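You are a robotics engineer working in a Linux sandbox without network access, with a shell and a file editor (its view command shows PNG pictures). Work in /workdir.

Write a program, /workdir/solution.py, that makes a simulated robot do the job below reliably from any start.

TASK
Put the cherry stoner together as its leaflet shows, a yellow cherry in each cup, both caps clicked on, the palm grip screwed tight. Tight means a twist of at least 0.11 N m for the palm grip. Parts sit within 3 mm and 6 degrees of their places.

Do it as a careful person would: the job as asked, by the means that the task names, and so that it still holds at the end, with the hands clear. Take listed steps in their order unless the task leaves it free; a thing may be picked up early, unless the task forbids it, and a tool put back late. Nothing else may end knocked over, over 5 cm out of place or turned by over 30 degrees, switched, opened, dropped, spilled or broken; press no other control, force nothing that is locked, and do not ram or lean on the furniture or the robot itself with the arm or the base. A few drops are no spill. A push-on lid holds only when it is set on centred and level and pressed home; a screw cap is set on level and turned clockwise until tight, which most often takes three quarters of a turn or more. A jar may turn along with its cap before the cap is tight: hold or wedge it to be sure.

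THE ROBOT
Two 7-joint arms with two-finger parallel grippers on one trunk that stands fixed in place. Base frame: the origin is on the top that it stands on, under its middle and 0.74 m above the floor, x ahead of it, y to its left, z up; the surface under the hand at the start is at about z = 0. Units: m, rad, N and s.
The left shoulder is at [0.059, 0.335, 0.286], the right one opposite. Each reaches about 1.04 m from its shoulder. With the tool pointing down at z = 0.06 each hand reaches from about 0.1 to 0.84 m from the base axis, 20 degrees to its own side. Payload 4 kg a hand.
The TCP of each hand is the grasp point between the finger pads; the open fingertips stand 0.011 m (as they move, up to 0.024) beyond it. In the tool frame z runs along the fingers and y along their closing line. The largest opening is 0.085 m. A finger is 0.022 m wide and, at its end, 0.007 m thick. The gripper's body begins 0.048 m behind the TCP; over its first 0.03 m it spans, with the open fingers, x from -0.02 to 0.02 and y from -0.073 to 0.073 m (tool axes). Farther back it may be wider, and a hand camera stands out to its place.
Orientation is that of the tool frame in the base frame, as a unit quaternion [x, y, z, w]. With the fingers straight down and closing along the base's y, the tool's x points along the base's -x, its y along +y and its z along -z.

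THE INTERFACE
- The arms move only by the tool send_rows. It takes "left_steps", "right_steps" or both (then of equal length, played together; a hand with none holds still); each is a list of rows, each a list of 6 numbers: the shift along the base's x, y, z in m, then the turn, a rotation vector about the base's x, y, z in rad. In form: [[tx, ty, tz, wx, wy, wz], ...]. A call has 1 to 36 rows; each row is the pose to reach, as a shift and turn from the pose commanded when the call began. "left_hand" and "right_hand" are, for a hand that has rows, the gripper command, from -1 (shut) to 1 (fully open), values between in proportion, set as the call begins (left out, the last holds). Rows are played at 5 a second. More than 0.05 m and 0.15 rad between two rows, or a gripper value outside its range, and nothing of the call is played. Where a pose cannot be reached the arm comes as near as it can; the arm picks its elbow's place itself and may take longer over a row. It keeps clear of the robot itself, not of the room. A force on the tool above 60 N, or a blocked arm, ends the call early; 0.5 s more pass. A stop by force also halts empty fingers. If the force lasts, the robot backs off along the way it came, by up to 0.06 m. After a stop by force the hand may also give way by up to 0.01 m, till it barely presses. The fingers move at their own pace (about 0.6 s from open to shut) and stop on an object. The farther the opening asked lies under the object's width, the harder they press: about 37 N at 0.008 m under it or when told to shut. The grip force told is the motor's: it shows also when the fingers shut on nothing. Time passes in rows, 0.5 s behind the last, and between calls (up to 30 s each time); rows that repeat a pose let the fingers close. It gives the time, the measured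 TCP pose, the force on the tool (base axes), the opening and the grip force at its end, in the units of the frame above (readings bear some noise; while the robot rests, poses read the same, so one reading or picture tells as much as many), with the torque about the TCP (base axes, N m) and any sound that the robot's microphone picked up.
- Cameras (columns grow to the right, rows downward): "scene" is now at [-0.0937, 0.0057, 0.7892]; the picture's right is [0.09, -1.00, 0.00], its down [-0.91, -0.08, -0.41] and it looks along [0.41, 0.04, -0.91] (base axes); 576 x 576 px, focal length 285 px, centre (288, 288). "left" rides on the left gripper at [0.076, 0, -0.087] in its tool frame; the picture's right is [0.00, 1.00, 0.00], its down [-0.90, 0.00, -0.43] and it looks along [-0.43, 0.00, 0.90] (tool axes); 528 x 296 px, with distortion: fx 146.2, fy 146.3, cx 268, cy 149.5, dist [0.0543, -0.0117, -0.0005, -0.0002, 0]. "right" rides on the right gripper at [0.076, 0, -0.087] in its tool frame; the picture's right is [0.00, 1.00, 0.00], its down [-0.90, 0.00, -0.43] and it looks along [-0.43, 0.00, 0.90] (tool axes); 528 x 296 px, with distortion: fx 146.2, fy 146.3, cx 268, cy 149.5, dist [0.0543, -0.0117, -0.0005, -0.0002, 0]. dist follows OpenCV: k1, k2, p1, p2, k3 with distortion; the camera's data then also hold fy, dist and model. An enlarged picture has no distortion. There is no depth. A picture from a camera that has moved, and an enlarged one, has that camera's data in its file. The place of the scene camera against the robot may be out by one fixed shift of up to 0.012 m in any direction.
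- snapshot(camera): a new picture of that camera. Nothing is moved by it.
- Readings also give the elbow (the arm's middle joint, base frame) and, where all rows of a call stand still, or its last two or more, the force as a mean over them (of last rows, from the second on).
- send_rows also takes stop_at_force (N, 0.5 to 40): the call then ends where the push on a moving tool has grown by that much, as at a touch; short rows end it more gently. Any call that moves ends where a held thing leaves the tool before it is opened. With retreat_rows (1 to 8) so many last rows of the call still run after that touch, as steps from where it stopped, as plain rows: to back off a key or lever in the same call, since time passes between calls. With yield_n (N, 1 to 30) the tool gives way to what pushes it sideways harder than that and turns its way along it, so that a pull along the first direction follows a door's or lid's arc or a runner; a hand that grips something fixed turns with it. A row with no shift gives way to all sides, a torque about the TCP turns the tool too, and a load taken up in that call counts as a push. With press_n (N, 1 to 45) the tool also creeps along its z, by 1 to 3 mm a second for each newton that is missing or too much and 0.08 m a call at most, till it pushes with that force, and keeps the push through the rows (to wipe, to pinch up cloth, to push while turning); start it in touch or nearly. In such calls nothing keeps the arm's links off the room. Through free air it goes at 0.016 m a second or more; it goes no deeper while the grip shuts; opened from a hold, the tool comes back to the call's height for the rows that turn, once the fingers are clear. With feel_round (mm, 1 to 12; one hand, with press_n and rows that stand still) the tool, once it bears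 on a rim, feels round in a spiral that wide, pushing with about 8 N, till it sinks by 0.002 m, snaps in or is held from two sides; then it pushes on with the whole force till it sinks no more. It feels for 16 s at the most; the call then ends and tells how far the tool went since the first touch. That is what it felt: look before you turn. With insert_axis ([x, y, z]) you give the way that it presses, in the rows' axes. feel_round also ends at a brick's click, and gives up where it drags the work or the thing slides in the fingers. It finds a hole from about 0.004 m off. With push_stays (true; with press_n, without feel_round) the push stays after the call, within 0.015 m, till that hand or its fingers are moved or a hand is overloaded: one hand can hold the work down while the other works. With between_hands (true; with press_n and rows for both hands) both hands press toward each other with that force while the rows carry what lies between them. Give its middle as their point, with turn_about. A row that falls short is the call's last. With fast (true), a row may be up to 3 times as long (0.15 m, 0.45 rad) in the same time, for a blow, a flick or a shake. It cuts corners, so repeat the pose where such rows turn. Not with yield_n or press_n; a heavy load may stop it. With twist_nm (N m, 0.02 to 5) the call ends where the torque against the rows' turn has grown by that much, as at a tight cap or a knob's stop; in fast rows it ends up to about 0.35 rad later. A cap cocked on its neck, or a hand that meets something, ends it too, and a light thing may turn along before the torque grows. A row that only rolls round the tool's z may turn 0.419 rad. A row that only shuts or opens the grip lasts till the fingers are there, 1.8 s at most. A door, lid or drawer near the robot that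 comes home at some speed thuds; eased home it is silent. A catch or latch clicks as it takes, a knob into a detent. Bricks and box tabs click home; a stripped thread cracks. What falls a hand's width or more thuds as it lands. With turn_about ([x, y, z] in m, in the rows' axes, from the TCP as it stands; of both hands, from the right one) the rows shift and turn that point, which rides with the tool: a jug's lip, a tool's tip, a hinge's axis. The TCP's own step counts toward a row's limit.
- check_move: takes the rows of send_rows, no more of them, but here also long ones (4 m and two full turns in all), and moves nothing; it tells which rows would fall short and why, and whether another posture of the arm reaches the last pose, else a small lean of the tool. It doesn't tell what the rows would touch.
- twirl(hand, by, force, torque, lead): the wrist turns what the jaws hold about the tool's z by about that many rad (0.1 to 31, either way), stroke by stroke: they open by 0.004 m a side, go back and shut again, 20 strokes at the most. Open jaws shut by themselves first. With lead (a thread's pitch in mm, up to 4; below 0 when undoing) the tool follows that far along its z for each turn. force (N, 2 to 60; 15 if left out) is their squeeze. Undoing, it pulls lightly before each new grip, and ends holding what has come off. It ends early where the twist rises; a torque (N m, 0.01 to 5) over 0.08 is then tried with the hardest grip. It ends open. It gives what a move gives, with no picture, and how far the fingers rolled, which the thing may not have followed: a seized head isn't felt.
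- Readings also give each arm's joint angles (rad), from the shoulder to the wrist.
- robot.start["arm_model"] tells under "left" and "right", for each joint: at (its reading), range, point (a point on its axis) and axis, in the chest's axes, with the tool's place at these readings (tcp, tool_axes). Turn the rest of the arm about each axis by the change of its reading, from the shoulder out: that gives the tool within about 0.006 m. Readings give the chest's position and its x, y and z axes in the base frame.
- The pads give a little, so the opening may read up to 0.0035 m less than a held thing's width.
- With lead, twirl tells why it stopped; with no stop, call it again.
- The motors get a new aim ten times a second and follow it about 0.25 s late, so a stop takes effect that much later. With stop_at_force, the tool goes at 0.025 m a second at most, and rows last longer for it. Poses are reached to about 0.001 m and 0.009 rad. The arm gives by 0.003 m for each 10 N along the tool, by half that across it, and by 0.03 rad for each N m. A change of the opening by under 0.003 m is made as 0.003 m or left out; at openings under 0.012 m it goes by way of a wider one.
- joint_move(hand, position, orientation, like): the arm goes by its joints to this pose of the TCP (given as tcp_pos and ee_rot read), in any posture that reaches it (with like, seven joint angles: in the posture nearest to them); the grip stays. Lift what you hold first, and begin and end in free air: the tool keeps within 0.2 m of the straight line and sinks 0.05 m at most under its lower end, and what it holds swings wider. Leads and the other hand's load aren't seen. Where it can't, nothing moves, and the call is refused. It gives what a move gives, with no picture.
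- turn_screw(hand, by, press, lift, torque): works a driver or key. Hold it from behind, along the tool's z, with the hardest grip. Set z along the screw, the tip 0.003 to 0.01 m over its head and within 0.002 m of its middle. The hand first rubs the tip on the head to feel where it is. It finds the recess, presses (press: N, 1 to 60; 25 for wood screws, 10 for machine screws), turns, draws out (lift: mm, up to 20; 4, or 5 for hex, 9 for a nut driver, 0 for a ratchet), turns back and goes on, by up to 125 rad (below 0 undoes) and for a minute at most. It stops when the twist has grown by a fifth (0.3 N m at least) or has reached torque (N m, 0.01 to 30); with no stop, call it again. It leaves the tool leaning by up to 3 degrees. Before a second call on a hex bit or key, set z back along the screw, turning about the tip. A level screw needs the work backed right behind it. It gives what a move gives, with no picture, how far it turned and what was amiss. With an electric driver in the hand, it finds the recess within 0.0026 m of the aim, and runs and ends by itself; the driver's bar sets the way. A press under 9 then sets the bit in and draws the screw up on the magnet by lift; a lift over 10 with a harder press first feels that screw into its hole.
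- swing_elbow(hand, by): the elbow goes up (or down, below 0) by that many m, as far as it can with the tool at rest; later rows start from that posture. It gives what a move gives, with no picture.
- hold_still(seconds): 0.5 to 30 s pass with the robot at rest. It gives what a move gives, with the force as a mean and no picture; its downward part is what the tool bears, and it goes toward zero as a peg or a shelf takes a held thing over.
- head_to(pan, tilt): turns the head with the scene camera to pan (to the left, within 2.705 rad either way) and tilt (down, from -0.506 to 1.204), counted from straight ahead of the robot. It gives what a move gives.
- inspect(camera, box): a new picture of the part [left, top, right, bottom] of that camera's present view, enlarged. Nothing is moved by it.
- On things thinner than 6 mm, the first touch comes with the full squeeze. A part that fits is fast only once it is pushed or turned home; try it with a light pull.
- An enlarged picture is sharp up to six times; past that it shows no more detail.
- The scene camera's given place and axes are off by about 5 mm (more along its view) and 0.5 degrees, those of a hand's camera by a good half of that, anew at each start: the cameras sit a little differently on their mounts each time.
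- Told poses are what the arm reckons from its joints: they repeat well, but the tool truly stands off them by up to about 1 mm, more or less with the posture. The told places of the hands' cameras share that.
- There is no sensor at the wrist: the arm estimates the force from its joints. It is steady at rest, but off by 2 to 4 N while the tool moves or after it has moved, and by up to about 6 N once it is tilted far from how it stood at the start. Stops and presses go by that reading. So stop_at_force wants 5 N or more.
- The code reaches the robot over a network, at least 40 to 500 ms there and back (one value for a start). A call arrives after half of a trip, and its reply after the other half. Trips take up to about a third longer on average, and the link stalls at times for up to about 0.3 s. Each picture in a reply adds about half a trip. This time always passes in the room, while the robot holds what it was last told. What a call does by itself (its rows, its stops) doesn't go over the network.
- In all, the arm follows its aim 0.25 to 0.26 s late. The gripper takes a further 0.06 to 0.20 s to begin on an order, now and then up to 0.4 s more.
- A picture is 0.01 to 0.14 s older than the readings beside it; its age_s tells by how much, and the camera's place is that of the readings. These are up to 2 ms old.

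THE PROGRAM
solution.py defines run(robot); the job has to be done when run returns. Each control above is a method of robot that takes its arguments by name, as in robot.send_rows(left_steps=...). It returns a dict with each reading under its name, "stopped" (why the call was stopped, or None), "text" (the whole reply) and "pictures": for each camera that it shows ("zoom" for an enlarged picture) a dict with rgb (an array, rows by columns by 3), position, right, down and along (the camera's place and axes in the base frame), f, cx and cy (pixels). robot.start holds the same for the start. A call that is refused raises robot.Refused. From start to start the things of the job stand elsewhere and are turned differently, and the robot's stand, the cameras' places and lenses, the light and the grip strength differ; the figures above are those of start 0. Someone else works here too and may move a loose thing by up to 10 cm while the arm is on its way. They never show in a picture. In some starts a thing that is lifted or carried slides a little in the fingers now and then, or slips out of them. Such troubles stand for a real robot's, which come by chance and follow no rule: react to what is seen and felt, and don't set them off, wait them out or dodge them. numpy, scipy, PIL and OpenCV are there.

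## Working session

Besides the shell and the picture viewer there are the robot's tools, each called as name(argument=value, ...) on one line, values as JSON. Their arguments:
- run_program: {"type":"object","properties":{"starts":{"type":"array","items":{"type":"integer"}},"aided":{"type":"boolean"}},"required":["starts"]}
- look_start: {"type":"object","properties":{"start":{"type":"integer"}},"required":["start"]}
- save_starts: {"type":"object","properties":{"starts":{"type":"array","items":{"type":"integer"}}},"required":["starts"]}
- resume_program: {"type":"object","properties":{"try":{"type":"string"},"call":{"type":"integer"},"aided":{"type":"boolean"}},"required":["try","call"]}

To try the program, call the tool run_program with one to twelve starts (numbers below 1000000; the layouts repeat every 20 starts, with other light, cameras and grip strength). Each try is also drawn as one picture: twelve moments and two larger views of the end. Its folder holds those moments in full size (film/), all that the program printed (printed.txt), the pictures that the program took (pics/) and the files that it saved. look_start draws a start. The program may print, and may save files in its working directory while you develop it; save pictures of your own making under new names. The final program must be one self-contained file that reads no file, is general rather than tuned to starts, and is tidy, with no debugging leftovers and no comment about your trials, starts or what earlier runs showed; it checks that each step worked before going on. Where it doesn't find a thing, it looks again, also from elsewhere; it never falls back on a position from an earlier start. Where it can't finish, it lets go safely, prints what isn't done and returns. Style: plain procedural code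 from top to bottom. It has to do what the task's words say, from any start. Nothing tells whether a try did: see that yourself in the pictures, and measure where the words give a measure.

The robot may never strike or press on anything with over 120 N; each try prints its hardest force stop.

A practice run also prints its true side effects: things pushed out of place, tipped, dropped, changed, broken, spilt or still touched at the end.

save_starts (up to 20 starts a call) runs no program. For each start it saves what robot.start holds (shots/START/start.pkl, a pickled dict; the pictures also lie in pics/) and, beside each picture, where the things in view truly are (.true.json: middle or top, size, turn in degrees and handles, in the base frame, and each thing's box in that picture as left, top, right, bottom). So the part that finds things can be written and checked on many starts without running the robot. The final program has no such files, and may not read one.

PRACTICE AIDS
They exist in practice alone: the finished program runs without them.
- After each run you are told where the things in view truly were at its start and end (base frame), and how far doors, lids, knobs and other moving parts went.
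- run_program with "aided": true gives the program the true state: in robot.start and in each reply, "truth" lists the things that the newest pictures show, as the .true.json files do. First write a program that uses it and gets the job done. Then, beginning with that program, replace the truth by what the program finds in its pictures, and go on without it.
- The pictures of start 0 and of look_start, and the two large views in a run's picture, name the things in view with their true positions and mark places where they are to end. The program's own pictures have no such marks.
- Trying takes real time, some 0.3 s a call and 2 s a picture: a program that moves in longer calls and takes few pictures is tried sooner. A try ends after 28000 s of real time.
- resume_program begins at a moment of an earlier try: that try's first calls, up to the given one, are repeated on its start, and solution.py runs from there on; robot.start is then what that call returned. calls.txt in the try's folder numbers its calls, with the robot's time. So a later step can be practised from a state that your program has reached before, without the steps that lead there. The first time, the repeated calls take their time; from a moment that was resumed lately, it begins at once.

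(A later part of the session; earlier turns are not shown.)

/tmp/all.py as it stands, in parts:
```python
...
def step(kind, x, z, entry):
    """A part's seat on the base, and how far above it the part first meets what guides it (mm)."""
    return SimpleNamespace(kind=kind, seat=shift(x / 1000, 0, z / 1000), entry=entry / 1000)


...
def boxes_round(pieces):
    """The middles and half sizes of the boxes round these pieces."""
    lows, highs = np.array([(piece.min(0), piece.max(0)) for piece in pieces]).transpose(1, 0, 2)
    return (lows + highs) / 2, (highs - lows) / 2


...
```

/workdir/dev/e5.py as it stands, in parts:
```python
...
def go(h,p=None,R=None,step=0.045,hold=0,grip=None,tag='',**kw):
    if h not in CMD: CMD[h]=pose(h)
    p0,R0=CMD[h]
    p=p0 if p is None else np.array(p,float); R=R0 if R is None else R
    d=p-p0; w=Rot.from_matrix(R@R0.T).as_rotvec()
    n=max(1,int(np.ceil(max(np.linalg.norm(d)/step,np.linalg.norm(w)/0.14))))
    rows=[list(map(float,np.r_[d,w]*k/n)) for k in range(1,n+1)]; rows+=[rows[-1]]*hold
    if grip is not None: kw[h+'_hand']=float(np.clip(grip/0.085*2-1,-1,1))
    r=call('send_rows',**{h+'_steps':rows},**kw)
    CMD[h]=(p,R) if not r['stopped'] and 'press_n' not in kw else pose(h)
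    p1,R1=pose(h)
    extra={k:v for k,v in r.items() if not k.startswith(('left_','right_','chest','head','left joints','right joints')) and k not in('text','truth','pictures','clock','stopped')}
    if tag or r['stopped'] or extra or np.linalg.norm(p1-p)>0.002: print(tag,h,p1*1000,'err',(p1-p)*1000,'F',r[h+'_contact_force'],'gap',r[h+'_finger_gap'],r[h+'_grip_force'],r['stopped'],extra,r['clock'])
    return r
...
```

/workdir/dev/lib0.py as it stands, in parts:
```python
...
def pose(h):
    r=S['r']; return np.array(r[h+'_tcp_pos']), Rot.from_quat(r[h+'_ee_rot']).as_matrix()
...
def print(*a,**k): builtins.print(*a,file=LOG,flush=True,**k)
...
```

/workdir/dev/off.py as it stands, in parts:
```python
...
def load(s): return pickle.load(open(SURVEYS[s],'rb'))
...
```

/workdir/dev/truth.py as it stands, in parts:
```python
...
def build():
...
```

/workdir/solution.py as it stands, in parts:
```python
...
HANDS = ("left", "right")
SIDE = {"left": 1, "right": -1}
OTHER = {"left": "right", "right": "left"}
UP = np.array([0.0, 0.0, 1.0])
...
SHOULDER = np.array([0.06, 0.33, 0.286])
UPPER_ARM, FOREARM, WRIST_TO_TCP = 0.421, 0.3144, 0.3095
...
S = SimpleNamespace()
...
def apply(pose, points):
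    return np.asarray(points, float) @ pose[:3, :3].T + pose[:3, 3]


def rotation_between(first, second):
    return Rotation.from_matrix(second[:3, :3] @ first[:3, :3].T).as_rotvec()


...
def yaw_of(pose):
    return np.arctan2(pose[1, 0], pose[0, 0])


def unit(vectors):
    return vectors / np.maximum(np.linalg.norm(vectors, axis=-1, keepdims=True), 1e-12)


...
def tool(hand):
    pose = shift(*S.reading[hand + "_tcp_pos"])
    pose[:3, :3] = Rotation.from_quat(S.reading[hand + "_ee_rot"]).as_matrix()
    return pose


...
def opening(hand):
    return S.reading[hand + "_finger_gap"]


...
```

```bash
cd /workdir && cat src/50_planning.py src/60_looking.py
```

```text
# ---------------------------------------------------------------- planning

HOVER = 0.07
ROOMY = 0.02


def skin(pieces, spacing):
    """Points spread over the surfaces of convex pieces."""
    points = []
    for piece in pieces:
        for corners in piece[ConvexHull(piece).simplices]:
            count = int(np.linalg.norm(corners - np.roll(corners, 1, 0), axis=1).max() / spacing) + 1
            i, j = np.tril_indices(count + 1)
            points.append(np.column_stack([count - i, i - j, j]) / count @ corners)
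    points = np.vstack(points)
    return points[np.unique((points / (0.7 * spacing)).round(), axis=0, return_index=True)[1]]


SKINS = {kind: skin(pieces, 0.014 if kind == "leaflet" else 0.005) for kind, pieces in SOLIDS.items()}
TRUNK_SKIN = skin(TRUNK, 0.014)


def obstacles(but=None):
    """Points on everything that stands on the table, but for one thing."""
    points = [apply(thing.pose, SKINS[thing.kind]) for thing in S.things if thing is not but]
    points += [np.column_stack([S.clutter, np.full(len(S.clutter), height)]) for height in (0.02, 0.06, 0.1, 0.13)]
    return np.vstack(points + [TRUNK_SKIN])


def clearance(pieces, poses, points, floor=-1.0, enough=ROOMY):
    """The least gap between the points and pieces that move through the poses, up to what is enough.

    The search ends as soon as the gap falls below the floor.
    """
    boxes = boxes_round(pieces)
    centre, half = boxes_round([np.vstack(pieces)])
    least = enough
    for pose in poses:
        local = (points - pose[:3, 3]) @ pose[:3, :3]
        for axis in (2, 0, 1):
            local = local[np.abs(local[:, axis] - centre[0, axis]) < half[0, axis] + least]
        if len(local):
            least = min(least, least_gap(boxes, local))
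        if least < floor:
            break
    return least


def within(points, places, reach):
    """The points that lie over the patch of table round these places."""
    low, high = np.min(places, axis=0)[:2] - reach, np.max(places, axis=0)[:2] + reach
    return points[((points[:, :2] > low) & (points[:, :2] < high)).all(1)]


def lowest(pieces, pose):
    return apply(pose, np.vstack(pieces))[:, 2].min()


def backed_off(pose, by):
    return pose @ shift(z=-by)


def raised(pose, by):
    return shift(z=by) @ pose


def awkwardness(hand, poses):
    """Strain on the joints, with a price on working close by the shoulder or far across."""
    poses = np.asarray(poses)
    wrists = poses[..., :2, 3] - WRIST_TO_TCP * poses[..., :2, 2]
    return (strain(hand, poses) + ramp(np.linalg.norm(wrists - shoulder_place(hand), axis=-1), 0.33, 0.15)
            + 0.6 * ramp(SIDE[hand] * wrists[..., 1], 0.1, -0.5))


def route(hand, start, goal, gap, points, load=None):
    """The stops of the lowest roomy way that goes straight up, across and straight down; None without one.

    The load is the kind of thing in the hand and its pose in the tool frame.
    """
    points = points[points[:, 2] > 0.07 - ROOMY]
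    bodies = [(gripper_blocks(gap), np.eye(4))] + ([(SOLIDS[load[0]], load[1])] if load else [])
    best, best_gap = None, 0.004
    for detour, height in itertools.product((0, 1, 2), np.arange(0.1, 0.37, 0.015)):
        stops = [raised(pose, max(0, height - pose[2, 3])) for pose in (start, goal)]
        if detour:
            via = stops[detour - 1].copy()
            via[:3, 3] = (stops[0][:3, 3] + stops[1][:3, 3]) / 2 + [0.04, 0, 0]
            stops.insert(1, via)
        poses = trace(hand, stops)
        poses = [pose for pair in zip(stops[:1] + poses, poses) for pose in glide(hand, *pair, fine=3)] + stops[:1]
        if (min(lowest(pieces, pose @ hold) for pieces, hold in bodies for pose in poses) < 0.07
                or np.isinf(strain(hand, stops)).any()):
            continue
        least = min(clearance(pieces, [pose @ hold for pose in poses], points, best_gap) for pieces, hold in bodies)
        if least > best_gap:
            best, best_gap = stops, least + 0.001
        if best_gap > ROOMY:
            break
    return best


def ways_to_hold(seen):
    """Grasps of a resting thing, cheapest first, each with the tool's pose in the frame that it rests in."""
    width, height, beyond = np.array(seen.pinch[:3]) / 1000
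    flips = (0, np.pi) if seen.turns == 2 else (0,)
    openings = ((0, 0.018, 0), (0.4, 0.009, 0), (1.2, 0.009, 0.0028), (1.2, 0.009, -0.0028))
    ways = []
    for along, lean, flip in itertools.product(seen.pinch[3], (0, 12, -12, 24, -24, 35, -35, 45, -45), flips):
        pose = tool_pose([along / 1000, 0, height], flip, np.radians(lean)) @ shift(z=beyond - tip_depth(width))
        pose = raised(pose, max(0, 0.002 - lowest(gripper_blocks(width), pose)))
        hold = inverse(pose) @ seen.rest
        if seen.kind == "cherry":
            hold = shift(*apply(hold, [0, 0, height])) @ turn(y=np.pi) @ shift(z=-height)
        cost = abs(lean) / 40 + abs(abs(along) - abs(seen.pinch[3][0])) / 30
        ways += [SimpleNamespace(cost=cost + price, pose=pose @ shift(y=aside), hold=hold, width=width,
                                 gap=width + spare, lean=lean, style=(along, lean, flip))
                 for price, spare, aside in openings]
    return sorted(ways, key=lambda way: way.cost)


def spins(seen):
    """The turns about the vertical that leave a resting thing as it is."""
    return np.array([turn(z=yaw) for yaw in np.linspace(0, 2 * np.pi, (24, 2, 1)[seen.turns], endpoint=False)])


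def cheapest_pose(hand, poses, prices, gap, points, limit):
    """Of tool poses for taking or leaving a thing, the best one and its cost, if that is below the limit.

    What lies under the fingertips only has to be missed; for all else, a narrow gap has its price.
    """
    costs = prices + awkwardness(hand, np.array([poses, backed_off(poses, HOVER)])).max(0)
    costs[poses[:, 2, 2] > -0.55] = np.inf
    pieces, best = gripper_blocks(gap), None
    for index in np.argsort(costs):
        if costs[index] >= limit:
            break
        pose = poses[index]
        near = within(points, [pose[:3, 3], apply(pose, [0, 0, -0.4])], 0.13)
        under = near[:, 2] < lowest(pieces, pose) - 0.001
        least = clearance(pieces, [backed_off(pose, by) for by in (0, 0.02, 0.045, HOVER)], near[~under], 0.001, 0.009)
        cost = costs[index] + ((0.009 - least) / 0.0045)**2
        if least >= 0.001 and cost < limit:
            best, limit = pose, cost
    return best, limit


def best_plan(things, targets, prices=0.0, straight=False):
    """The cheapest way to take one of these things and leave it at one of the target poses, or None."""
    best, limit = None, 8.0
    for thing, hand in sorted(itertools.product(things, HANDS),
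                              key=lambda pair: awkwardness(pair[1], tool_pose(middle(pair[0]), SIDE[pair[1]] * 2.0))):
        points = obstacles(but=thing)
        resting = thing.pose @ inverse(thing.seen.rest) @ spins(thing.seen)
        placings = {}
        for way in ways_to_hold(thing.seen):
            cost = way.cost + 0.1 * (hand != S.busy_hand)
            if cost >= limit or straight and way.lean:
                continue
            pick, cost = cheapest_pose(hand, resting @ way.pose, cost, way.gap, points, limit)
            if pick is None:
                continue
            if way.style not in placings:
                places = np.array(targets) @ inverse(way.hold)
                placings[way.style] = cheapest_pose(hand, places, prices + 0.15 * (1 - places[:, 0, 0]),
                                                    way.width + 0.009, points, limit)
            place, price = placings[way.style]
            if place is not None and cost + price < limit:
                limit = cost + price - 0.05
                best = SimpleNamespace(thing=thing, hand=hand, way=way, cost=cost + price, target=place @ way.hold,
                                       grasp=inverse(thing.pose) @ pick)
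        if limit < 0.7:
            break
    return best


def free_spots(thing):
    """Poses on the bare table, with room around them, in which a thing can rest as it does now, with prices."""
    area = grid([0.12, S.base.pose[1, 3] - 0.38], np.array([0.62, S.base.pose[1, 3] + 0.38]), 0.004)
    cells = ((obstacles(but=thing)[:, :2] - area.low) / area.step).round().astype(int)
    free = np.ones(area.shape, bool)
    free[tuple(cells[((cells >= 0) & (cells < area.shape)).all(1)].T)] = False
    room = ndimage.distance_transform_edt(np.pad(free, 1))[1:-1, 1:-1] * area.step
    outline = apply(thing.seen.rest, SKINS[thing.kind])[::7]
    turns = [turn(z=yaw) for yaw in np.arange(24) * np.pi / 12]
    spots = []
    for cell in np.argwhere(room[::4, ::4] > 0.02) * 4:
        place = area.low + area.step * cell
        for spin in turns if thing.seen.turns else turns[:1]:
            covered = apply(spin, outline)[:, :2] / area.step + cell
            spare = ndimage.map_coordinates(room, covered.T, order=0).min()
            if spare > 0.012:
                price = 2 * ramp(spare, 0.045, 0.012) + np.linalg.norm(place - thing.pose[:2, 3])
                nearest = min(np.linalg.norm(place - shoulder_place(hand)) for hand in HANDS)
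                spots.append((price + 20 * max(0, 0.3 - nearest) + 5 * max(0, 0.22 - place[0]), shift(*place) @ spin))
    spots = sorted(spots, key=lambda spot: spot[0])[:60]
    spots = [(price, pose @ spin @ thing.seen.rest) for price, pose in spots
             for spin in (turns[::2] if not thing.seen.turns else turns[:1])]
    return [pose for _, pose in spots], np.array([price for price, _ in spots])


# ---------------------------------------------------------------- looking the table over

# Places of view for the left hand, mirrored for the right: x, y from the base, z, yaw and lean in degrees.
VIEWPOINTS = [(0.46, 0.36, 0.31, 0, 15), (0.42, 0.25, 0.24, 90, 0), (0.41, 0.17, 0.24, 180, 0),
              (0.42, 0.2, 0.31, 235, -12)]
MORE_VIEWPOINTS = [(0.33, 0.14, 0.24, 200, -10), (0.38, 0.36, 0.26, 170, -15), (0.44, 0.2, 0.3, 40, 10),
                   (0.42, 0.15, 0.3, -30, 10)]


def home(hand):
    return tool_pose([0.445, SIDE[hand] * 0.6, 0.33], SIDE[hand] * 2.0)


def move_both(goals):
    play({hand: trace(hand, [S.aim[hand], goals(hand)]) + [goals(hand)] for hand in HANDS}, gap=0.085)


def clear_the_view():
    move_both(lambda hand: raised(S.aim[hand], max(0, 0.32 - S.aim[hand][2, 3])))
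    move_both(home)
    for hand in HANDS:
        if distance(tool(hand), home(hand)) > 0.01 or np.abs(joints(hand) - postures(hand, home(hand)))[3:].max() > 0.6:
            jump(hand, home(hand))
    S.busy_hand = None


def scene_view():
    tile = block((-190, 190), (-190, 190), (0,))
    return [picture for x, y in itertools.product((0.17, 0.52), (-0.48, -0.16, 0.16, 0.48))
            for picture in photograph("scene", tile + [x, y, 0])]


def hand_views(viewpoints, centre):
    views = []
    for x, y, z, yaw, lean in viewpoints:
        move_both(lambda hand: tool_pose([x, centre + SIDE[hand] * y, z], SIDE[hand] * np.radians(yaw), np.radians(lean)))
        views += [[enlarge(hand, [u, v, u + 212, v + 119]) for u in (64, 260) for v in (0, 100)] for hand in HANDS]
    return views


def take_stock(pictures, area):
    """Finds everything on the table; the parts that are mounted are only checked."""
    mounted = [thing for thing in S.things if thing.step]
    S.clutter = np.zeros((0, 2))
    S.things = search("base", 1, pictures, area, [])
    if not S.things:
        return ["base"]
    S.base = S.things[0]
    S.base.pose = flat_pose(*S.base.pose[:2, 3], 0, yaw_of(S.base.pose) % np.pi)
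    for thing in mounted:
        thing.pose = S.base.pose @ thing.step.seat
        if sits_right(thing, pictures):
            S.things.append(thing)
    for kind in ("tray", "plate", "leaflet", "bar", "cherry holder", "spring holder", "bar holder",
                 "palm grip", "cap", "cherry", "spring"):
        if kind == "cherry holder":
            S.clutter = find_clutter(pictures, area, S.things)
        bars = [bar for bar in loose("bar") if bar.seen.upright]
        if kind == "bar holder" and bars:
            S.things.append(SimpleNamespace(kind="hidden bar holder", step=None,
                                            pose=flat_pose(*bars[0].pose[:2, 3], 0, yaw_of(bars[0].pose))))
        elif shortfall(kind):
            S.things += search(kind, shortfall(kind), pictures, area, S.things)
    return [kind for kind in PARTS if shortfall(kind)]


def shortfall(kind):
    return PARTS.get(kind, 1) - sum(thing.kind == kind for thing in S.things)


def loose(*kinds):
    return [thing for thing in S.things if thing.kind in (kinds or PARTS) and not thing.step]


def survey():
    """Looks the whole table over with all cameras, and from more places while a part is missing."""
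    clear_the_view()
    views = [scene_view()]
    S.clutter = np.zeros((0, 2))
    bases = search("base", 1, views[0], grid([0.1, -0.45], np.array([0.65, 0.45]), 0.002), [])
    centre = np.clip(bases[0].pose[1, 3], -0.2, 0.2) if bases else 0.0
    for viewpoints in (VIEWPOINTS, MORE_VIEWPOINTS):
        views += hand_views(viewpoints, centre)
        clear_the_view()
        if not S.calibrated:
            calibrate(views, grid([0.03, centre - 0.55], np.array([0.66, centre + 0.55]), 0.001))
            S.calibrated = True
        missing = take_stock(sum(views, []), grid([-0.04, centre - 0.6], np.array([0.76, centre + 0.56]), 0.002))
        if not missing:
            break
    return missing


def close_ups(kind, pose, cameras):
    """Pictures of the place where a thing should be; two from a hand's camera if the thing is long."""
    corners = np.vstack(SOLIDS[kind])
    (x0, y0, z0), (x1, y1, z1) = 1000 * corners.min(0) - 12, 1000 * corners.max(0) + 12
    pictures = []
    for camera in cameras:
        for span in ((x0, 10), (-10, x1)) if x1 > 90 and camera != "scene" else ((x0, x1),):
            pictures += photograph(camera, apply(pose, block(span, (y0, y1), (z0, z1))))
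    return pictures


def confirm(thing, pictures):
    """Refines where a resting thing is; a setback if it is not there any more."""
    spread = [0.003, 0.003, 0, 0, 0, 0.03 * (thing.seen.turns > 0)]
    pose, match = fit(thing.seen, thing.pose, pictures, shift(*middle(thing)), spread)
    if match < 0.3 or distance(pose, thing.pose) > 0.007:
        raise Setback(f"the {thing.kind} is not where it was")
    thing.pose = pose


def confirm_base(hand, held):
    others = [thing for thing in S.things if thing.step] + [held]
    confirm(S.base, without(close_ups("base", S.base.pose, [hand]), others))
    for thing in S.things:
        if thing.step:
            thing.pose = S.base.pose @ thing.step.seat


def sits_right(thing, pictures):
    """Whether the pictures show a mounted part in its seat."""
    tilt = 0.02 * (thing.seen.turns > 0)
    pose, match = fit(thing.seen, thing.pose, pictures, shift(*middle(thing)), [0.002] * 3 + [tilt] * 3)
    corners = SOLIDS[thing.kind][0]
    return match > 0.25 and np.linalg.norm(apply(pose, corners) - apply(thing.pose, corners), axis=1).max() < 0.004
```

```bash
cd /workdir && cat src/70_handling.py src/80_job.py; cat dev/shim.py
```

```text
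# ---------------------------------------------------------------- handling

TOUCH = 8.0


def creep(hand, *stops, force=TOUCH):
    """Moves slowly and stops at a touch; tells whether the hand arrived."""
    return move(hand, *stops, stop_at_force=force)


def travel(hand, goal, gap):
    """Brings a hand over the table to a pose; the other hand makes way first."""
    if S.busy_hand == OTHER[hand]:
        travel(S.busy_hand, home(S.busy_hand), 0.085)
    S.busy_hand = hand
    load = S.load[hand]
    stops = route(hand, S.aim[hand], goal, gap, obstacles(but=load and load.thing), load and (load.thing.kind, load.hold))
    if stops is None:
        raise Setback("there is no clear way for the hand")
    across = trace(hand, stops)
    poses = trace(hand, [S.aim[hand], stops[0]]) + stops[:1] * 2 + across + stops[-1:]
    arrived = play({hand: poses}, gap=None if load else gap)
    if not arrived and not S.reading["stopped"]:
        arrived = jump(hand, stops[-1])
    if not arrived or distance(goal, stops[-1]) > 0.001 and not creep(hand, goal):
        raise Setback("the hand did not get through")


def check_grip(hand):
    load = S.load[hand]
    if abs(opening(hand) - load.width + 0.0015) > (0.0028 if load.thing.kind == "cherry" else 0.004):
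        raise Setback(f"the {load.thing.kind} is not in the fingers")


def grip(hand, thing, way):
    """Shuts the fingers on a thing; a cherry is only squeezed a little."""
    set_gap(hand, way.width - 0.005 if thing.kind == "cherry" else 0)
    S.load[hand] = SimpleNamespace(thing=thing, hold=way.hold, width=way.width)
    check_grip(hand)


def take(plan):
    hand, thing = plan.hand, plan.thing
    travel(hand, backed_off(thing.pose @ plan.grasp, HOVER), plan.way.gap)
    confirm(thing, close_ups(thing.kind, thing.pose, [hand]))
    pick = thing.pose @ plan.grasp
    if not creep(hand, backed_off(pick, HOVER - 0.01), pick):
        creep(hand, backed_off(pick, HOVER))
        raise Setback(f"the fingers met something on their way to the {thing.kind}")
    confirm(copy.copy(thing), close_ups(thing.kind, thing.pose, [hand]))
    grip(hand, thing, plan.way)
    if not creep(hand, raised(pick, 0.025), backed_off(pick, HOVER), force=15):
        raise Setback(f"the {thing.kind} did not come up")
    check_grip(hand)


def look_at_load(hand):
    """Measures how the thing sits in the fingers; tells how far that is from what was thought."""
    check_grip(hand)
    load = S.load[hand]
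    kind, expected = load.thing.kind, tool(hand) @ load.hold
    spread = [0.003, 0.001, 0.003, 0, 0, 0] if kind == "cherry" else [0.003, 0.0003, 0.003, 0.003, 0.05, 0.004]
    pose, match = fit(UPRIGHT[kind], expected, close_ups(kind, expected, [hand, "scene"]),
                      tool(hand) @ shift(z=0.015), spread)
    if match < 0.3:
        raise Setback(f"the {kind} cannot be made out in the fingers")
    load.hold, load.thing.pose = inverse(tool(hand)) @ pose, pose
    corners = SOLIDS[kind][0]
    return np.linalg.norm(apply(pose, corners) - apply(expected, corners), axis=1).max()


def let_go(hand):
    load = S.load[hand]
    set_gap(hand, load.width + 0.009)
    S.load[hand] = None
    if not creep(hand, backed_off(S.aim[hand], HOVER)):
        raise Setback(f"the fingers did not come free of the {load.thing.kind}")


def set_down(hand, target):
    """Leaves the held thing on the table."""
    load = S.load[hand]
    thing, place = load.thing, target @ inverse(load.hold)
    travel(hand, raised(place, HOVER), load.width)
    check_grip(hand)
    creep(hand, place)
    thing.pose = target
    let_go(hand)
    confirm(thing, close_ups(thing.kind, thing.pose, [hand]))


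def insert(hand, step, spin):
    """Brings the held part down into its seat, spun about the vertical as given."""
    load = S.load[hand]

    def above(height):
        return raised(S.base.pose @ step.seat @ spin, height) @ inverse(load.hold)

    def height():
        return (tool(hand) @ load.hold)[2, 3] - step.seat[2, 3]

    travel(hand, above(max(step.entry + 0.025, 0.16 - step.seat[2, 3] if step.kind == "tray" else 0.05)), load.width)
    look_at_load(hand)
    confirm_base(hand, load.thing)
    for nudge in ((0, 0), (0, 0), (1, 0), (-1, 0), (0, 1), (0, -1)):
        aside = shift(*0.0012 * np.array(nudge))
        if not creep(hand, above(step.entry + 0.012), above(step.entry + 0.006)):
            raise Setback(f"the {step.kind} met something above its seat")
        look_at_load(hand)
        confirm_base(hand, load.thing)
        creep(hand, aside @ above(step.entry + 0.005))
        if step.entry > 0.02 and not (creep(hand, aside @ above(step.entry - 0.008)) and look_at_load(hand) < 0.0025):
            continue
        if step.kind == "cap":
            creep(hand, aside @ above(-0.003), force=25)
            load.clicked = "snap" in str(S.reading.get("heard"))
        elif step.kind == "palm grip":
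            creep(hand, aside @ above(0.0), force=5)
            return
        else:
            creep(hand, aside @ above(0.0))
        if height() < 0.002:
            return
    raise Setback(f"the {step.kind} does not go into its seat")


def mount(plan, step):
    hand, thing = plan.hand, plan.thing
    spin = turn(z=yaw_of(inverse(S.base.pose) @ plan.target))
    take(plan)
    insert(hand, step, spin)
    if step.kind == "palm grip":
        command("twirl", hand=hand, by=20, torque=0.16, lead=1.0)
        forget_aim(hand)
    thing.seen, thing.pose = UPRIGHT[thing.kind], S.base.pose @ step.seat
    let_go(hand)
    if not sits_right(thing, close_ups(thing.kind, thing.pose, [hand, "scene"])):
        raise Setback(f"the {thing.kind} is not in its seat")
    thing.step = step


# ---------------------------------------------------------------- the job

def in_the_way(kind, pose, part):
    """The loose things that a long part would meet on its way up from a pose."""
    if not UPRIGHT[kind].turns:
        return []
    path = [raised(pose, height) for height in (0.004, 0.012, 0.02, 0.03, 0.045)]
    return [thing for thing in loose() if thing is not part
            and clearance(SOLIDS[kind], path, apply(thing.pose, SKINS[thing.kind])) < 0.0005]


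def set_aside(things):
    """Moves one of these things to a free spot; tells whether there was one that could be moved."""
    for thing in things:
        plan = best_plan([thing], *free_spots(thing))
        if plan:
            take(plan)
            set_down(plan.hand, plan.target)
            return True
    return False


def work_on(step):
    """Mounts a part, or else moves one thing that hinders that."""
    parts = loose(step.kind)
    if not parts:
        raise Setback(f"no {step.kind} can be found")
    seat = S.base.pose @ step.seat
    if set_aside(in_the_way(step.kind, parts[0].pose, parts[0]) + in_the_way(step.kind, seat, parts[0])):
        return
    plan = best_plan(parts, seat @ spins(UPRIGHT[step.kind]), straight=step.kind == "palm grip")
    if plan:
        mount(plan, step)
        return
    neighbours = [thing for thing in loose() if thing is not parts[0] and distance(thing.pose, parts[0].pose) < 0.08]
    if not set_aside(parts + neighbours):
        raise Setback(f"the {step.kind} cannot be reached")


def open_steps():
    return [step for step in STEPS if not any(thing.step is step for thing in S.things)]


def free_hands():
    """After a setback: sets down what a hand still holds, and backs both hands off."""
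    for hand in HANDS:
        load = S.load[hand]
        if load:
            set_gap(hand, load.width + 0.009)
            S.load[hand] = None
        if tool(hand)[2, 3] < 0.2:
            creep(hand, backed_off(S.aim[hand], 0.05))


def begin(robot):
    S.robot, S.reading, S.lens = robot, robot.start, robot.start["pictures"]
    S.mount = {camera: np.eye(4) for camera in S.lens}
    S.wood = {camera: np.array([4.9, 0.27, 0.55]) for camera in S.lens}
    S.aim, S.aim_count, S.load = {}, {}, dict.fromkeys(HANDS)
    S.things, S.busy_hand, S.calibrated = [], None, False
    for hand in HANDS:
        forget_aim(hand)


def run(robot):
    begin(robot)
    for _ in range(8):
        try:
            survey()
            for _ in range(40):
                if open_steps():
                    work_on(open_steps()[0])
            break
        except Setback as setback:
            print(f"Setback: {setback}.")
            free_hands()
    clear_the_view()
    if open_steps():
        print("Not done:", ", ".join(step.kind for step in open_steps()))
import builtins, pickle, time
np.set_printoptions(precision=4, suppress=True, linewidth=200)
LOG = open('log.txt', 'w')
def log(*a):
    builtins.print('[%d %.0f]' % (getattr(S, 'ncalls', 0), S.reading.get('clock', 0)), *a, file=LOG, flush=True)
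def mm(p): return np.round(np.asarray(p) * 1000, 1).tolist()
def swivel(hand):
    m = np.array([1, SIDE[hand], 1]); T = tool(hand)
    span = (T[:3, 3] - WRIST_TO_TCP * T[:3, 2]) * m - SHOULDER; a = unit(span); o = unit(np.cross(UP, a))
    e = np.array(S.reading[hand + '_elbow']) * m - SHOULDER
    return np.arctan2(e @ o, e @ np.cross(a, o))
```

```bash
cd /workdir && ls dev runs | head -60; sed -n 1,60p dev/off.py; ls runs/011*/ | head -20; cat runs/011_start30/calls.txt | head -8 | cut -c1-250
```

```text
dev:
cal.py
cal0.py
cal1.py
crops.py
det.py
detall.sh
dims.py
e1.py
e2.py
e3.py
e4.py
e5.py
e6.py
e7.py
lib0.py
m0.npy
m1.npy
mounts
off.py
plan.py
planall.sh
shim.py
show.py
spr.py
truth.json
truth.py

runs:
002_start0
003_start0
004_start0
005_start7
006_start7
007_start7
008_start7
009_start0
009_start6
010_start20
010_start21
010_start22
010_start23
010_start24
010_start25
010_start26
010_start27
010_start28
010_start29
011_start30
011_start31
011_start32
011_start33
011_start34
011_start35
011_start36
011_start37
011_start38
011_start39
011_start46
import glob,re,pickle,json,sys,time,os
os.chdir('/workdir')
exec(compile(''.join(open(f).read() for f in sorted(glob.glob('src/*.py'))),'all.py','exec'))
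open('/tmp/all.py','w').write(''.join(open(f).read() for f in sorted(glob.glob('src/*.py'))))
np.set_printoptions(precision=4, suppress=True, linewidth=200)
TRUTH={int(k):v for k,v in json.load(open('dev/truth.json')).items()}
SURVEYS={int(re.search(r'start(\d+)',f).group(1)):f for f in glob.glob('runs/01[01]_start*/survey.pkl')}
def load(s): return pickle.load(open(SURVEYS[s],'rb'))
def mm(p): return np.round(np.asarray(p) * 1000, 1).tolist()
from PIL import Image, ImageDraw
def sheet(items,out='/tmp/a.png',cols=3,scale=1.0):
    ims=[]
    for n,a in items:
        a=np.asarray(a)
        if a.dtype!=np.uint8: a=np.clip(a*255,0,255).astype(np.uint8)
        i=Image.fromarray(a).convert('RGB'); i=i.resize((int(i.width*scale),int(i.height*scale)),Image.LANCZOS)
        ImageDraw.Draw(i).text((3,3),str(n),fill=(255,0,255)); ims.append(i)
    w=max(i.width for i in ims); h=max(i.height for i in ims)
    M=Image.new('RGB',(w*cols,h*((len(ims)+cols-1)//cols)))
    for k,i in enumerate(ims): M.paste(i,((k%cols)*w,(k//cols)*h))
    M.save(out)
def elbow_for(hand,pose,sw=0.2):
    m=np.array([1,SIDE[hand],1]); span=(pose[:3,3]-WRIST_TO_TCP*pose[:3,2])*m-SHOULDER; L=np.linalg.norm(span); a=span/L
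    o=unit(np.cross(UP,a)); h=np.cos(sw)*np.cross(a,o)+np.sin(sw)*o; c=(UPPER_ARM**2+L*L-FOREARM**2)/(2*UPPER_ARM*L)
    return (SHOULDER+UPPER_ARM*(c*a+np.sqrt(1-c*c)*h))*m
def survey(s,cal=True):
    d=load(s); S.mount={c:np.eye(4) for c in ('scene','left','right')}; S.wood={c:np.array([4.9,.27,.55]) for c in S.mount}
    if cal: S.mount=pickle.load(open(f'/workdir/dev/mounts/mount{s}.pkl','rb'))
    for v in d['views']:
        for p in v:
            pieces=list(TRUNK)
            for h,(T,g) in p.grippers.items():
                e=elbow_for(h,T); pieces+=[limb(SHOULDER*[1,SIDE[h],1],e,0.075),limb(e,apply(T,[0,0,-WRIST_TO_TCP]),0.06)]+[apply(T,b) for b in gripper_blocks(g)]
            develop(p,pieces)
    return d['views']
def six(M): return np.r_[M[:3,3],Rotation.from_matrix(M[:3,:3]).as_rotvec()]*1000
def wire(p,pieces,col=(0,255,0),scale=1,img=None):
    im=cv2.resize(p.rgb,None,fx=scale,fy=scale,interpolation=cv2.INTER_CUBIC) if img is None else img
    for q in pieces:
        if apply(inverse(camera_pose(p)),q)[:,2].min()<0.005: continue
        uv=(project(p,q)+0.5)*scale-0.5
        cv2.polylines(im,[cv2.convexHull((uv*16).round().astype(np.int32))],True,col,1,cv2.LINE_AA,4)
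    return im
def cropat(p,im,pts,scale,m=10):
    uv=project(p,pts)*scale; lo=np.maximum(uv.min(0).astype(int)-m,0); hi=np.minimum(uv.max(0).astype(int)+m,im.shape[1::-1])
    return im[lo[1]:hi[1],lo[0]:hi[0]] if (hi-lo).min()>30 and np.prod(hi-lo)>0.6*np.prod(np.ptp(uv,axis=0)) else None
def tpose(t): return flat_pose(*t['centre'][:2],t['centre'][2]-t['size'][2]/2,np.radians(t['yaw']))
runs/011_start30/:
calls.txt
film
film.png
log.txt
pics
printed.txt
solution.py
survey.pkl

runs/011_start31/:
calls.txt
film
film.png
log.txt
pics
printed.txt
solution.py
survey.pkl

1 1.0 s send_rows
2 8.1 s send_rows
3 8.2 s inspect
4 8.4 s inspect
5 8.7 s inspect
6 8.9 s inspect
7 9.2 s inspect
8 9.4 s inspect
```

```bash
cd /workdir && cat dev/truth.py | head -40; python3 -c "
import json
T=json.load(open('dev/truth.json'))
for t in T['0']: print(t)
" | cut -c1-260; cat runs/011_start30/printed.txt | head -30 | cut -c1-400; grep -n truth dev/e*.py | head
```

```text
import json,pickle,glob,re
import numpy as np
KIND={'stone tray':'tray','cup plate':'plate','yellow cherry':'cherry','return spring':'spring','punch bar':'bar','post cap':'cap','palm grip':'grip','cherry holder':'cherry holder','spring holder':'spring holder','punch bar holder':'bar holder','stoner base':'base','cherry stoner leaflet':'leaflet'}
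def build():
    out={}
    for s in range(20):
        L=[]
        for c in ('scene','left','right'): L+=json.load(open(f'shots/{s}/pics/000_{c}.true.json'))['things']
        for f in glob.glob('runs/01[01]_start*/survey.pkl'):
            if int(re.search(r'start(\d+)',f).group(1))%20==s: L+=pickle.load(open(f,'rb'))['truth']
        U=[]
        for t in L:
            if not any(u['name']==t['name'] and np.linalg.norm(np.subtract(u['centre'],t['centre']))<0.004 for u in U): U.append(dict(t,kind=KIND.get(t['name'],t['name'])))
        out[s]=U
    return out
if __name__=='__main__':
    T=build(); json.dump(T,open('dev/truth.json','w'))
    from collections import Counter
    want=dict(tray=1,plate=1,cherry=6,spring=2,bar=1,cap=2,grip=1,base=1,leaflet=1); want.update({'cherry holder':1,'spring holder':1,'bar holder':1})
    for s,U in T.items():
        c=Counter(t['kind'] for t in U)
        print(s,{k:c[k] for k in want if c[k]!=want[k]},[(t['kind'][:9],[int(v*1000) for v in t['centre'][:2]],t['yaw']) for t in U if t['kind'] in('leaflet','cherry holder','spring holder','base')], [(t['kind'],t['centre'],t['size']) for t in U if t['kind'] not in want] if s in(6,18) else '')
{'name': 'stone tray', 'centre': [0.463, 0.284, 0.012], 'size': [0.194, 0.048, 0.024], 'yaw': -103.0, 'tilt': 0, 'foot_top_z': [0.0, 0.024], 'box': [187, 212, 247, 241], 'kind': 'tray'}
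{'name': 'cup plate', 'centre': [0.253, -0.02, 0.005], 'size': [0.26, 0.038, 0.01], 'yaw': -90.0, 'tilt': 0, 'foot_top_z': [0.0, 0.01], 'box': [261, 283, 349, 302], 'kind': 'plate'}
{'name': 'yellow cherry', 'centre': [0.288, -0.007, 0.012], 'size': [0.024, 0.024, 0.024], 'yaw': -93.0, 'tilt': 0, 'foot_top_z': [0.0, 0.024], 'box': [298, 277, 306, 284], 'kind': 'cherry'}
{'name': 'yellow cherry', 'centre': [0.383, 0.297, 0.012], 'size': [0.024, 0.024, 0.024], 'yaw': -138.0, 'tilt': 0, 'foot_top_z': [0.0, 0.024], 'box': [205, 243, 213, 251], 'kind': 'cherry'}
{'name': 'yellow cherry', 'centre': [0.27, -0.06, 0.022], 'size': [0.024, 0.024, 0.024], 'yaw': 40.0, 'tilt': 0, 'foot_top_z': [0.01, 0.034], 'box': [315, 282, 323, 290], 'kind': 'cherry'}
{'name': 'yellow cherry', 'centre': [0.123, 0.23, 0.012], 'size': [0.024, 0.024, 0.024], 'yaw': 119.0, 'tilt': 0, 'foot_top_z': [0.0, 0.024], 'box': [210, 323, 219, 331], 'kind': 'cherry'}
{'name': 'yellow cherry', 'centre': [0.271, -0.134, 0.022], 'size': [0.024, 0.024, 0.024], 'yaw': 75.0, 'tilt': 0, 'foot_top_z': [0.01, 0.034], 'box': [340, 283, 349, 291], 'kind': 'cherry'}
{'name': 'yellow cherry', 'centre': [0.17, 0.094, 0.012], 'size': [0.024, 0.024, 0.024], 'yaw': -156.0, 'tilt': 0, 'foot_top_z': [0.0, 0.024], 'box': [260, 311, 268, 319], 'kind': 'cherry'}
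{'name': 'return spring', 'centre': [0.283, -0.334, 0.028], 'size': [0.014, 0.014, 0.056], 'yaw': -68.0, 'tilt': 0, 'foot_top_z': [0.0, 0.056], 'box': [407, 282, 420, 294], 'kind': 'spring'}
{'name': 'return spring', 'centre': [0.271, -0.173, 0.028], 'size': [0.014, 0.014, 0.056], 'yaw': -133.0, 'tilt': 0, 'foot_top_z': [0.0, 0.056], 'box': [354, 281, 363, 293], 'kind': 'spring'}
{'name': 'punch bar', 'centre': [0.486, -0.016, 0.037], 'size': [0.26, 0.024, 0.054], 'yaw': 84.0, 'tilt': 0, 'foot_top_z': [0.01, 0.064], 'box': [269, 211, 350, 232], 'kind': 'bar'}
{'name': 'post cap', 'centre': [0.142, -0.027, 0.01], 'size': [0.018, 0.018, 0.02], 'yaw': -132.0, 'tilt': 0, 'foot_top_z': [0.0, 0.021], 'box': [303, 324, 309, 332], 'kind': 'cap'}
{'name': 'post cap', 'centre': [0.48, -0.299, 0.01], 'size': [0.018, 0.018, 0.02], 'yaw': 25.0, 'tilt': 0, 'foot_top_z': [0.0, 0.021], 'box': [390, 232, 397, 239], 'kind': 'cap'}
{'name': 'palm grip', 'centre': [0.149, -0.148, 0.017], 'size': [0.04, 0.04, 0.034], 'yaw': 62.0, 'tilt': 0, 'foot_top_z': [0.0, 0.034], 'box': [342, 320, 357, 335], 'kind': 'grip'}
{'name': 'cherry holder', 'centre': [0.318, 0.24, 0.007], 'size': [0.15, 0.1, 0.013], 'yaw': -90.0, 'tilt': 0, 'foot_top_z': [0.0, 0.013], 'box': [196, 250, 250, 284], 'kind': 'cherry holder'}
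{'name': 'punch bar holder', 'centre': [0.49, 0.015, 0.023], 'size': [0.22, 0.044, 0.046], 'yaw': -96.0, 'tilt': 0, 'foot_top_z': [0.0, 0.046], 'box': [265, 209, 333, 238], 'kind': 'bar holder'}
{'name': 'blue chive pot', 'centre': [0.438, -0.535, 0.057], 'size': [0.056, 0.056, 0.114], 'yaw': -90.0, 'tilt': 0, 'foot_top_z': [0.0, 0.114], 'kind': 'blue chive pot'}
{'name': 'yellow thyme pot', 'centre': [0.298, -0.53, 0.044], 'size': [0.056, 0.056, 0.088], 'yaw': -90.0, 'tilt': 0, 'foot_top_z': [0.0, 0.088], 'kind': 'yellow thyme pot'}
{'name': 'orange basil pot', 'centre': [0.388, -0.445, 0.046], 'size': [0.056, 0.056, 0.092], 'yaw': -90.0, 'tilt': 0, 'foot_top_z': [0.0, 0.092], 'kind': 'orange basil pot'}
{'name': 'spring holder', 'centre': [0.428, -0.27, 0.016], 'size': [0.1, 0.05, 0.032], 'yaw': -90.0, 'tilt': 0, 'foot_top_z': [0.0, 0.032], 'kind': 'spring holder'}
dev/e5.py:13:    extra={k:v for k,v in r.items() if not k.startswith(('left_','right_','chest','head','left joints','right joints')) and k not in('text','truth','pictures','clock','stopped')}
dev/e5.py:18:    r=call('snapshot',camera='scene'); print('   truth',[(t['centre'],t['yaw'],t['tilt'],t['foot_top_z']) for t in r['truth'] if t['name']==name])
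dev/e7.py:10:    truth = {}
dev/e7.py:12:        for t in r.get('truth', []): truth[(t['name'], tuple(t['centre']))] = t
dev/e7.py:24:    ys = [t['centre'][1] for t in truth.values() if t['name'] == 'stone tray']; yb = 0.18 if ys[0] > 0.44 else 0.08 if ys[0] > 0.335 else -0.02; log('yb', yb)
dev/e7.py:30:    pickle.dump(dict(views=views, truth=list(truth.values()), wide=wide, start=robot.start), open('survey.pkl', 'wb'))
```

```bash
cd /workdir && cat > dev/hooks.py <<'EOF'


# ================================================================ dev hooks
import builtins, pickle, time, traceback, functools, os
np.set_printoptions(precision=4, suppress=True, linewidth=200)
LOG = open('log.txt', 'w')
D = SimpleNamespace(n=0, pics=0, last=None, aided=False)
def log(*a):
    builtins.print('[%d %.0f]' % (D.n, S.reading.get('clock', 0)), *a, file=LOG, flush=True)
def mm(p): return np.round(np.asarray(p) * 1000, 1).tolist()
def six(M): return mm(M[:3, 3]) + np.round(np.degrees(Rotation.from_matrix(M[:3, :3]).as_rotvec()), 1).tolist()
def swivel(hand):
    m = np.array([1, SIDE[hand], 1]); T = tool(hand)
    span = (T[:3, 3] - WRIST_TO_TCP * T[:3, 2]) * m - SHOULDER; a = unit(span); o = unit(np.cross(UP, a))
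    e = np.array(S.reading[hand + '_elbow']) * m - SHOULDER
    return np.arctan2(e @ o, e @ np.cross(a, o))
def print(*a):
    log('PRINT', *a); builtins.print(*a)
NAMES = {'stone tray': 'tray', 'cup plate': 'plate', 'yellow cherry': 'cherry', 'return spring': 'spring', 'punch bar': 'bar', 'post cap': 'cap', 'palm grip': 'palm grip', 'stoner base': 'base'}
def truth(kind, pose, cams=('scene',)):
    if not (D.aided and TRUTH_SHOTS): return ''
    c = apply(pose, boxes_round([np.vstack(SOLIDS[kind])])[0][0])
    for cam in cams:
        L = [t for t in _command('snapshot', camera=cam).get('truth', []) if NAMES.get(t['name']) == kind]; D.n += 1
        if L:
            t = min(L, key=lambda t: np.linalg.norm(c - t['centre']))
            if np.linalg.norm(c - t['centre']) < 0.05:
                return 'TRUE-belief %s tilt %s dyaw %.1f' % (mm(np.array(t['centre']) - c), t['tilt'], (t['yaw'] - np.degrees(yaw_of(pose)) + 90) % 180 - 90)
    return 'no truth'
_command = command
def command(name, **k):
    r = _command(name, **k); D.n += 1
    if name == 'inspect': D.pics += 1
    elif name == 'send_rows':
        for h in HANDS:
            if h + '_steps' in k:
                extra = {q: v for q, v in k.items() if not q.endswith('_steps') and not q.startswith(OTHER[h])}
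                odd = {q: v for q, v in r.items() if not q.startswith(('left_', 'right_', 'chest', 'head', 'left joints', 'right joints')) and q not in ('text', 'truth', 'pictures', 'clock') and v}
                log('   rows', h, len(k[h + '_steps']), {q: round(v, 2) if isinstance(v, float) else v for q, v in extra.items()}, '->', mm(tool(h)[:3, 3]), 'gap %.1f' % (1000 * opening(h)), 'F', np.round(r[h + '_contact_force'], 1).tolist(), 'sw %.2f' % swivel(h), odd or '')
    elif name != 'snapshot':
        log('   ', name, {q: v for q, v in k.items() if not q.endswith('_steps')}, {q: v for q, v in r.items() if not q.startswith(('left_', 'right_', 'chest', 'head', 'left joints', 'right joints')) and q not in ('text', 'truth', 'pictures', 'clock') and v})
    return r
_fit = fit
def fit(seen, pose, pictures, *a, **k):
    out = _fit(seen, pose, pictures, *a, **k); D.last = (seen.kind, pose, out[0], out[1], len(pictures), pictures, seen); return out
def fit_text():
    kind, a, b, match, n, pictures, seen = D.last; c = SOLIDS[kind][0].mean(0)
    if KEEP:
        pickle.dump(dict(kind=kind, seen=SIGHTS.index(seen), before=a, after=b, match=match, mount=S.mount, tools={h: tool(h) for h in HANDS},
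                         pictures=[dict(camera=p.camera, rgb=cv2.imencode('.png', p.rgb)[1], told=p.told, f=p.f, centre=p.centre, clear=np.packbits(p.clear), wood=p.wood) for p in pictures]), open('fit%04d.pkl' % D.n, 'wb'))
    return '%s match %.2f moved %s turned %s (%d pics to #%d)' % (kind, match, mm(apply(b, c) - apply(a, c)), np.round(np.degrees(rotation_between(a, b)), 1).tolist(), n, D.pics)
def wrap(name, before=None, after=None):
    inner = globals().get(name)
    if inner is None: return
    def outer(*a, **k):
        if before: before(*a, **k)
        t = time.process_time()
        try:
            out = inner(*a, **k)
        except Setback as e:
            if after and D.last and name in FITTERS: log(' ', name, 'FAILED', fit_text())
            raise
        D.dt = time.process_time() - t
        if after: after(out, *a, **k)
        return out
    globals()[name] = outer
FITTERS = ('confirm', 'look_at_load', 'sits_right')
def clear_last(*a, **k): D.last = None
wrap('confirm', clear_last, lambda out, thing, *a, **k: log('  confirm', fit_text(), truth(thing.kind, thing.pose, (S.busy_hand or 'scene', 'scene'))))
wrap('sits_right', clear_last, lambda out, thing, *a, **k: log('  sits_right', out, fit_text(), truth(thing.kind, thing.pose, (S.busy_hand or 'scene', 'scene'))))
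wrap('look_at_load', clear_last, lambda out, hand, *a, **k: log('  load', fit_text(), truth(S.load[hand].thing.kind, S.load[hand].thing.pose, (hand, 'scene'))))
wrap('calibrate', None, lambda out, *a: log('calibrate', out, '%.1fs' % D.dt))
wrap('take_stock', None, lambda out, *a: log('stock missing', out, '%.1fs' % D.dt, 'clutter', len(S.clutter), [(t.kind, [int(v) for v in mm(t.pose[:3, 3])], round(float(getattr(t, 'merit', 0)), 2)) for t in S.things if not t.step]))
wrap('best_plan', None, lambda p, things, *a, **k: log(' plan', things[0].kind, '%.1fs' % D.dt, p and (p.hand, 'cost %.2f' % p.cost, p.way.style, 'gap', mm(p.way.gap), 'from', mm(p.thing.pose[:3, 3]), 'to', mm(p.target[:3, 3]))))
def save_state(*a):
    st = {k: v for k, v in vars(S).items() if k not in ('robot', 'reading', 'lens')}
    st['lens'] = {c: {q: (np.zeros(np.shape(v), np.uint8) if q == 'rgb' else v) for q, v in L.items()} for c, L in S.lens.items()}
    st['lens'] = {c: dict(L, rgb=np.broadcast_to(0, L['rgb'].shape).shape) for c, L in st['lens'].items()}
    pickle.dump((st, STEPS, SIGHTS), open('state%04d.pkl' % D.n, 'wb'))
wrap('work_on', lambda step: (save_state(), log('WORK', step.kind, mm(step.seat[:3, 3]))))
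_run = run
def run(robot):
    D.aided = 'truth' in robot.start
    global begin, survey
    if RESUME:
        st, steps, sights = pickle.load(open(RESUME, 'rb')); D.n = int(RESUME[-8:-4])
        for L in st['lens'].values(): L['rgb'] = np.zeros(L['rgb'], np.uint8)
        ident = lambda L, x: [k for k, y in enumerate(L) if y is x][0]
        for t in st['things']:
            if t.step: t.step = STEPS[ident(steps, t.step)]
            if hasattr(t, 'seen'): t.seen = SIGHTS[ident(sights, t.seen)]
        real_survey = survey
        def begin(robot):
            vars(S).update(st); S.robot, S.reading = robot, robot.start
        def survey(*a, **k):
            global survey
            survey = real_survey
            return []
    try:
        (globals().get('experiment') or _run)(robot)
    except Exception:
        log(traceback.format_exc()); builtins.print('CRASH', traceback.format_exc()[-600:])
    log('END cpu %.0f' % time.process_time(), 'pics', D.pics)
EOF
cat > build.sh <<'EOF'
#!/bin/sh
# usage: build.sh final | build.sh dev [TRUTH=0/1] [KEEP=0/1] [RESUME=path] [EXTRA=file]
cd /workdir
cat src/*.py > solution.py
if [ "$1" != final ]; then
  shift; TRUTH=0; KEEP=1; RESUME=; EXTRA=
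  for a in "$@"; do eval "$a"; done
  printf '\nTRUTH_SHOTS = %s; KEEP = %s; RESUME = "%s"\n' $TRUTH $KEEP "$RESUME" >> solution.py
  cat dev/hooks.py >> solution.py
  [ -n "$EXTRA" ] && cat $EXTRA >> solution.py
fi
python3 -m py_compile solution.py && wc -l solution.py
EOF
chmod +x build.sh; ./build.sh dev TRUTH=1; df -h /workdir | tail -1
```

```text
1454 solution.py
/dev/vda        252G  2.5G   79G   4% /
```

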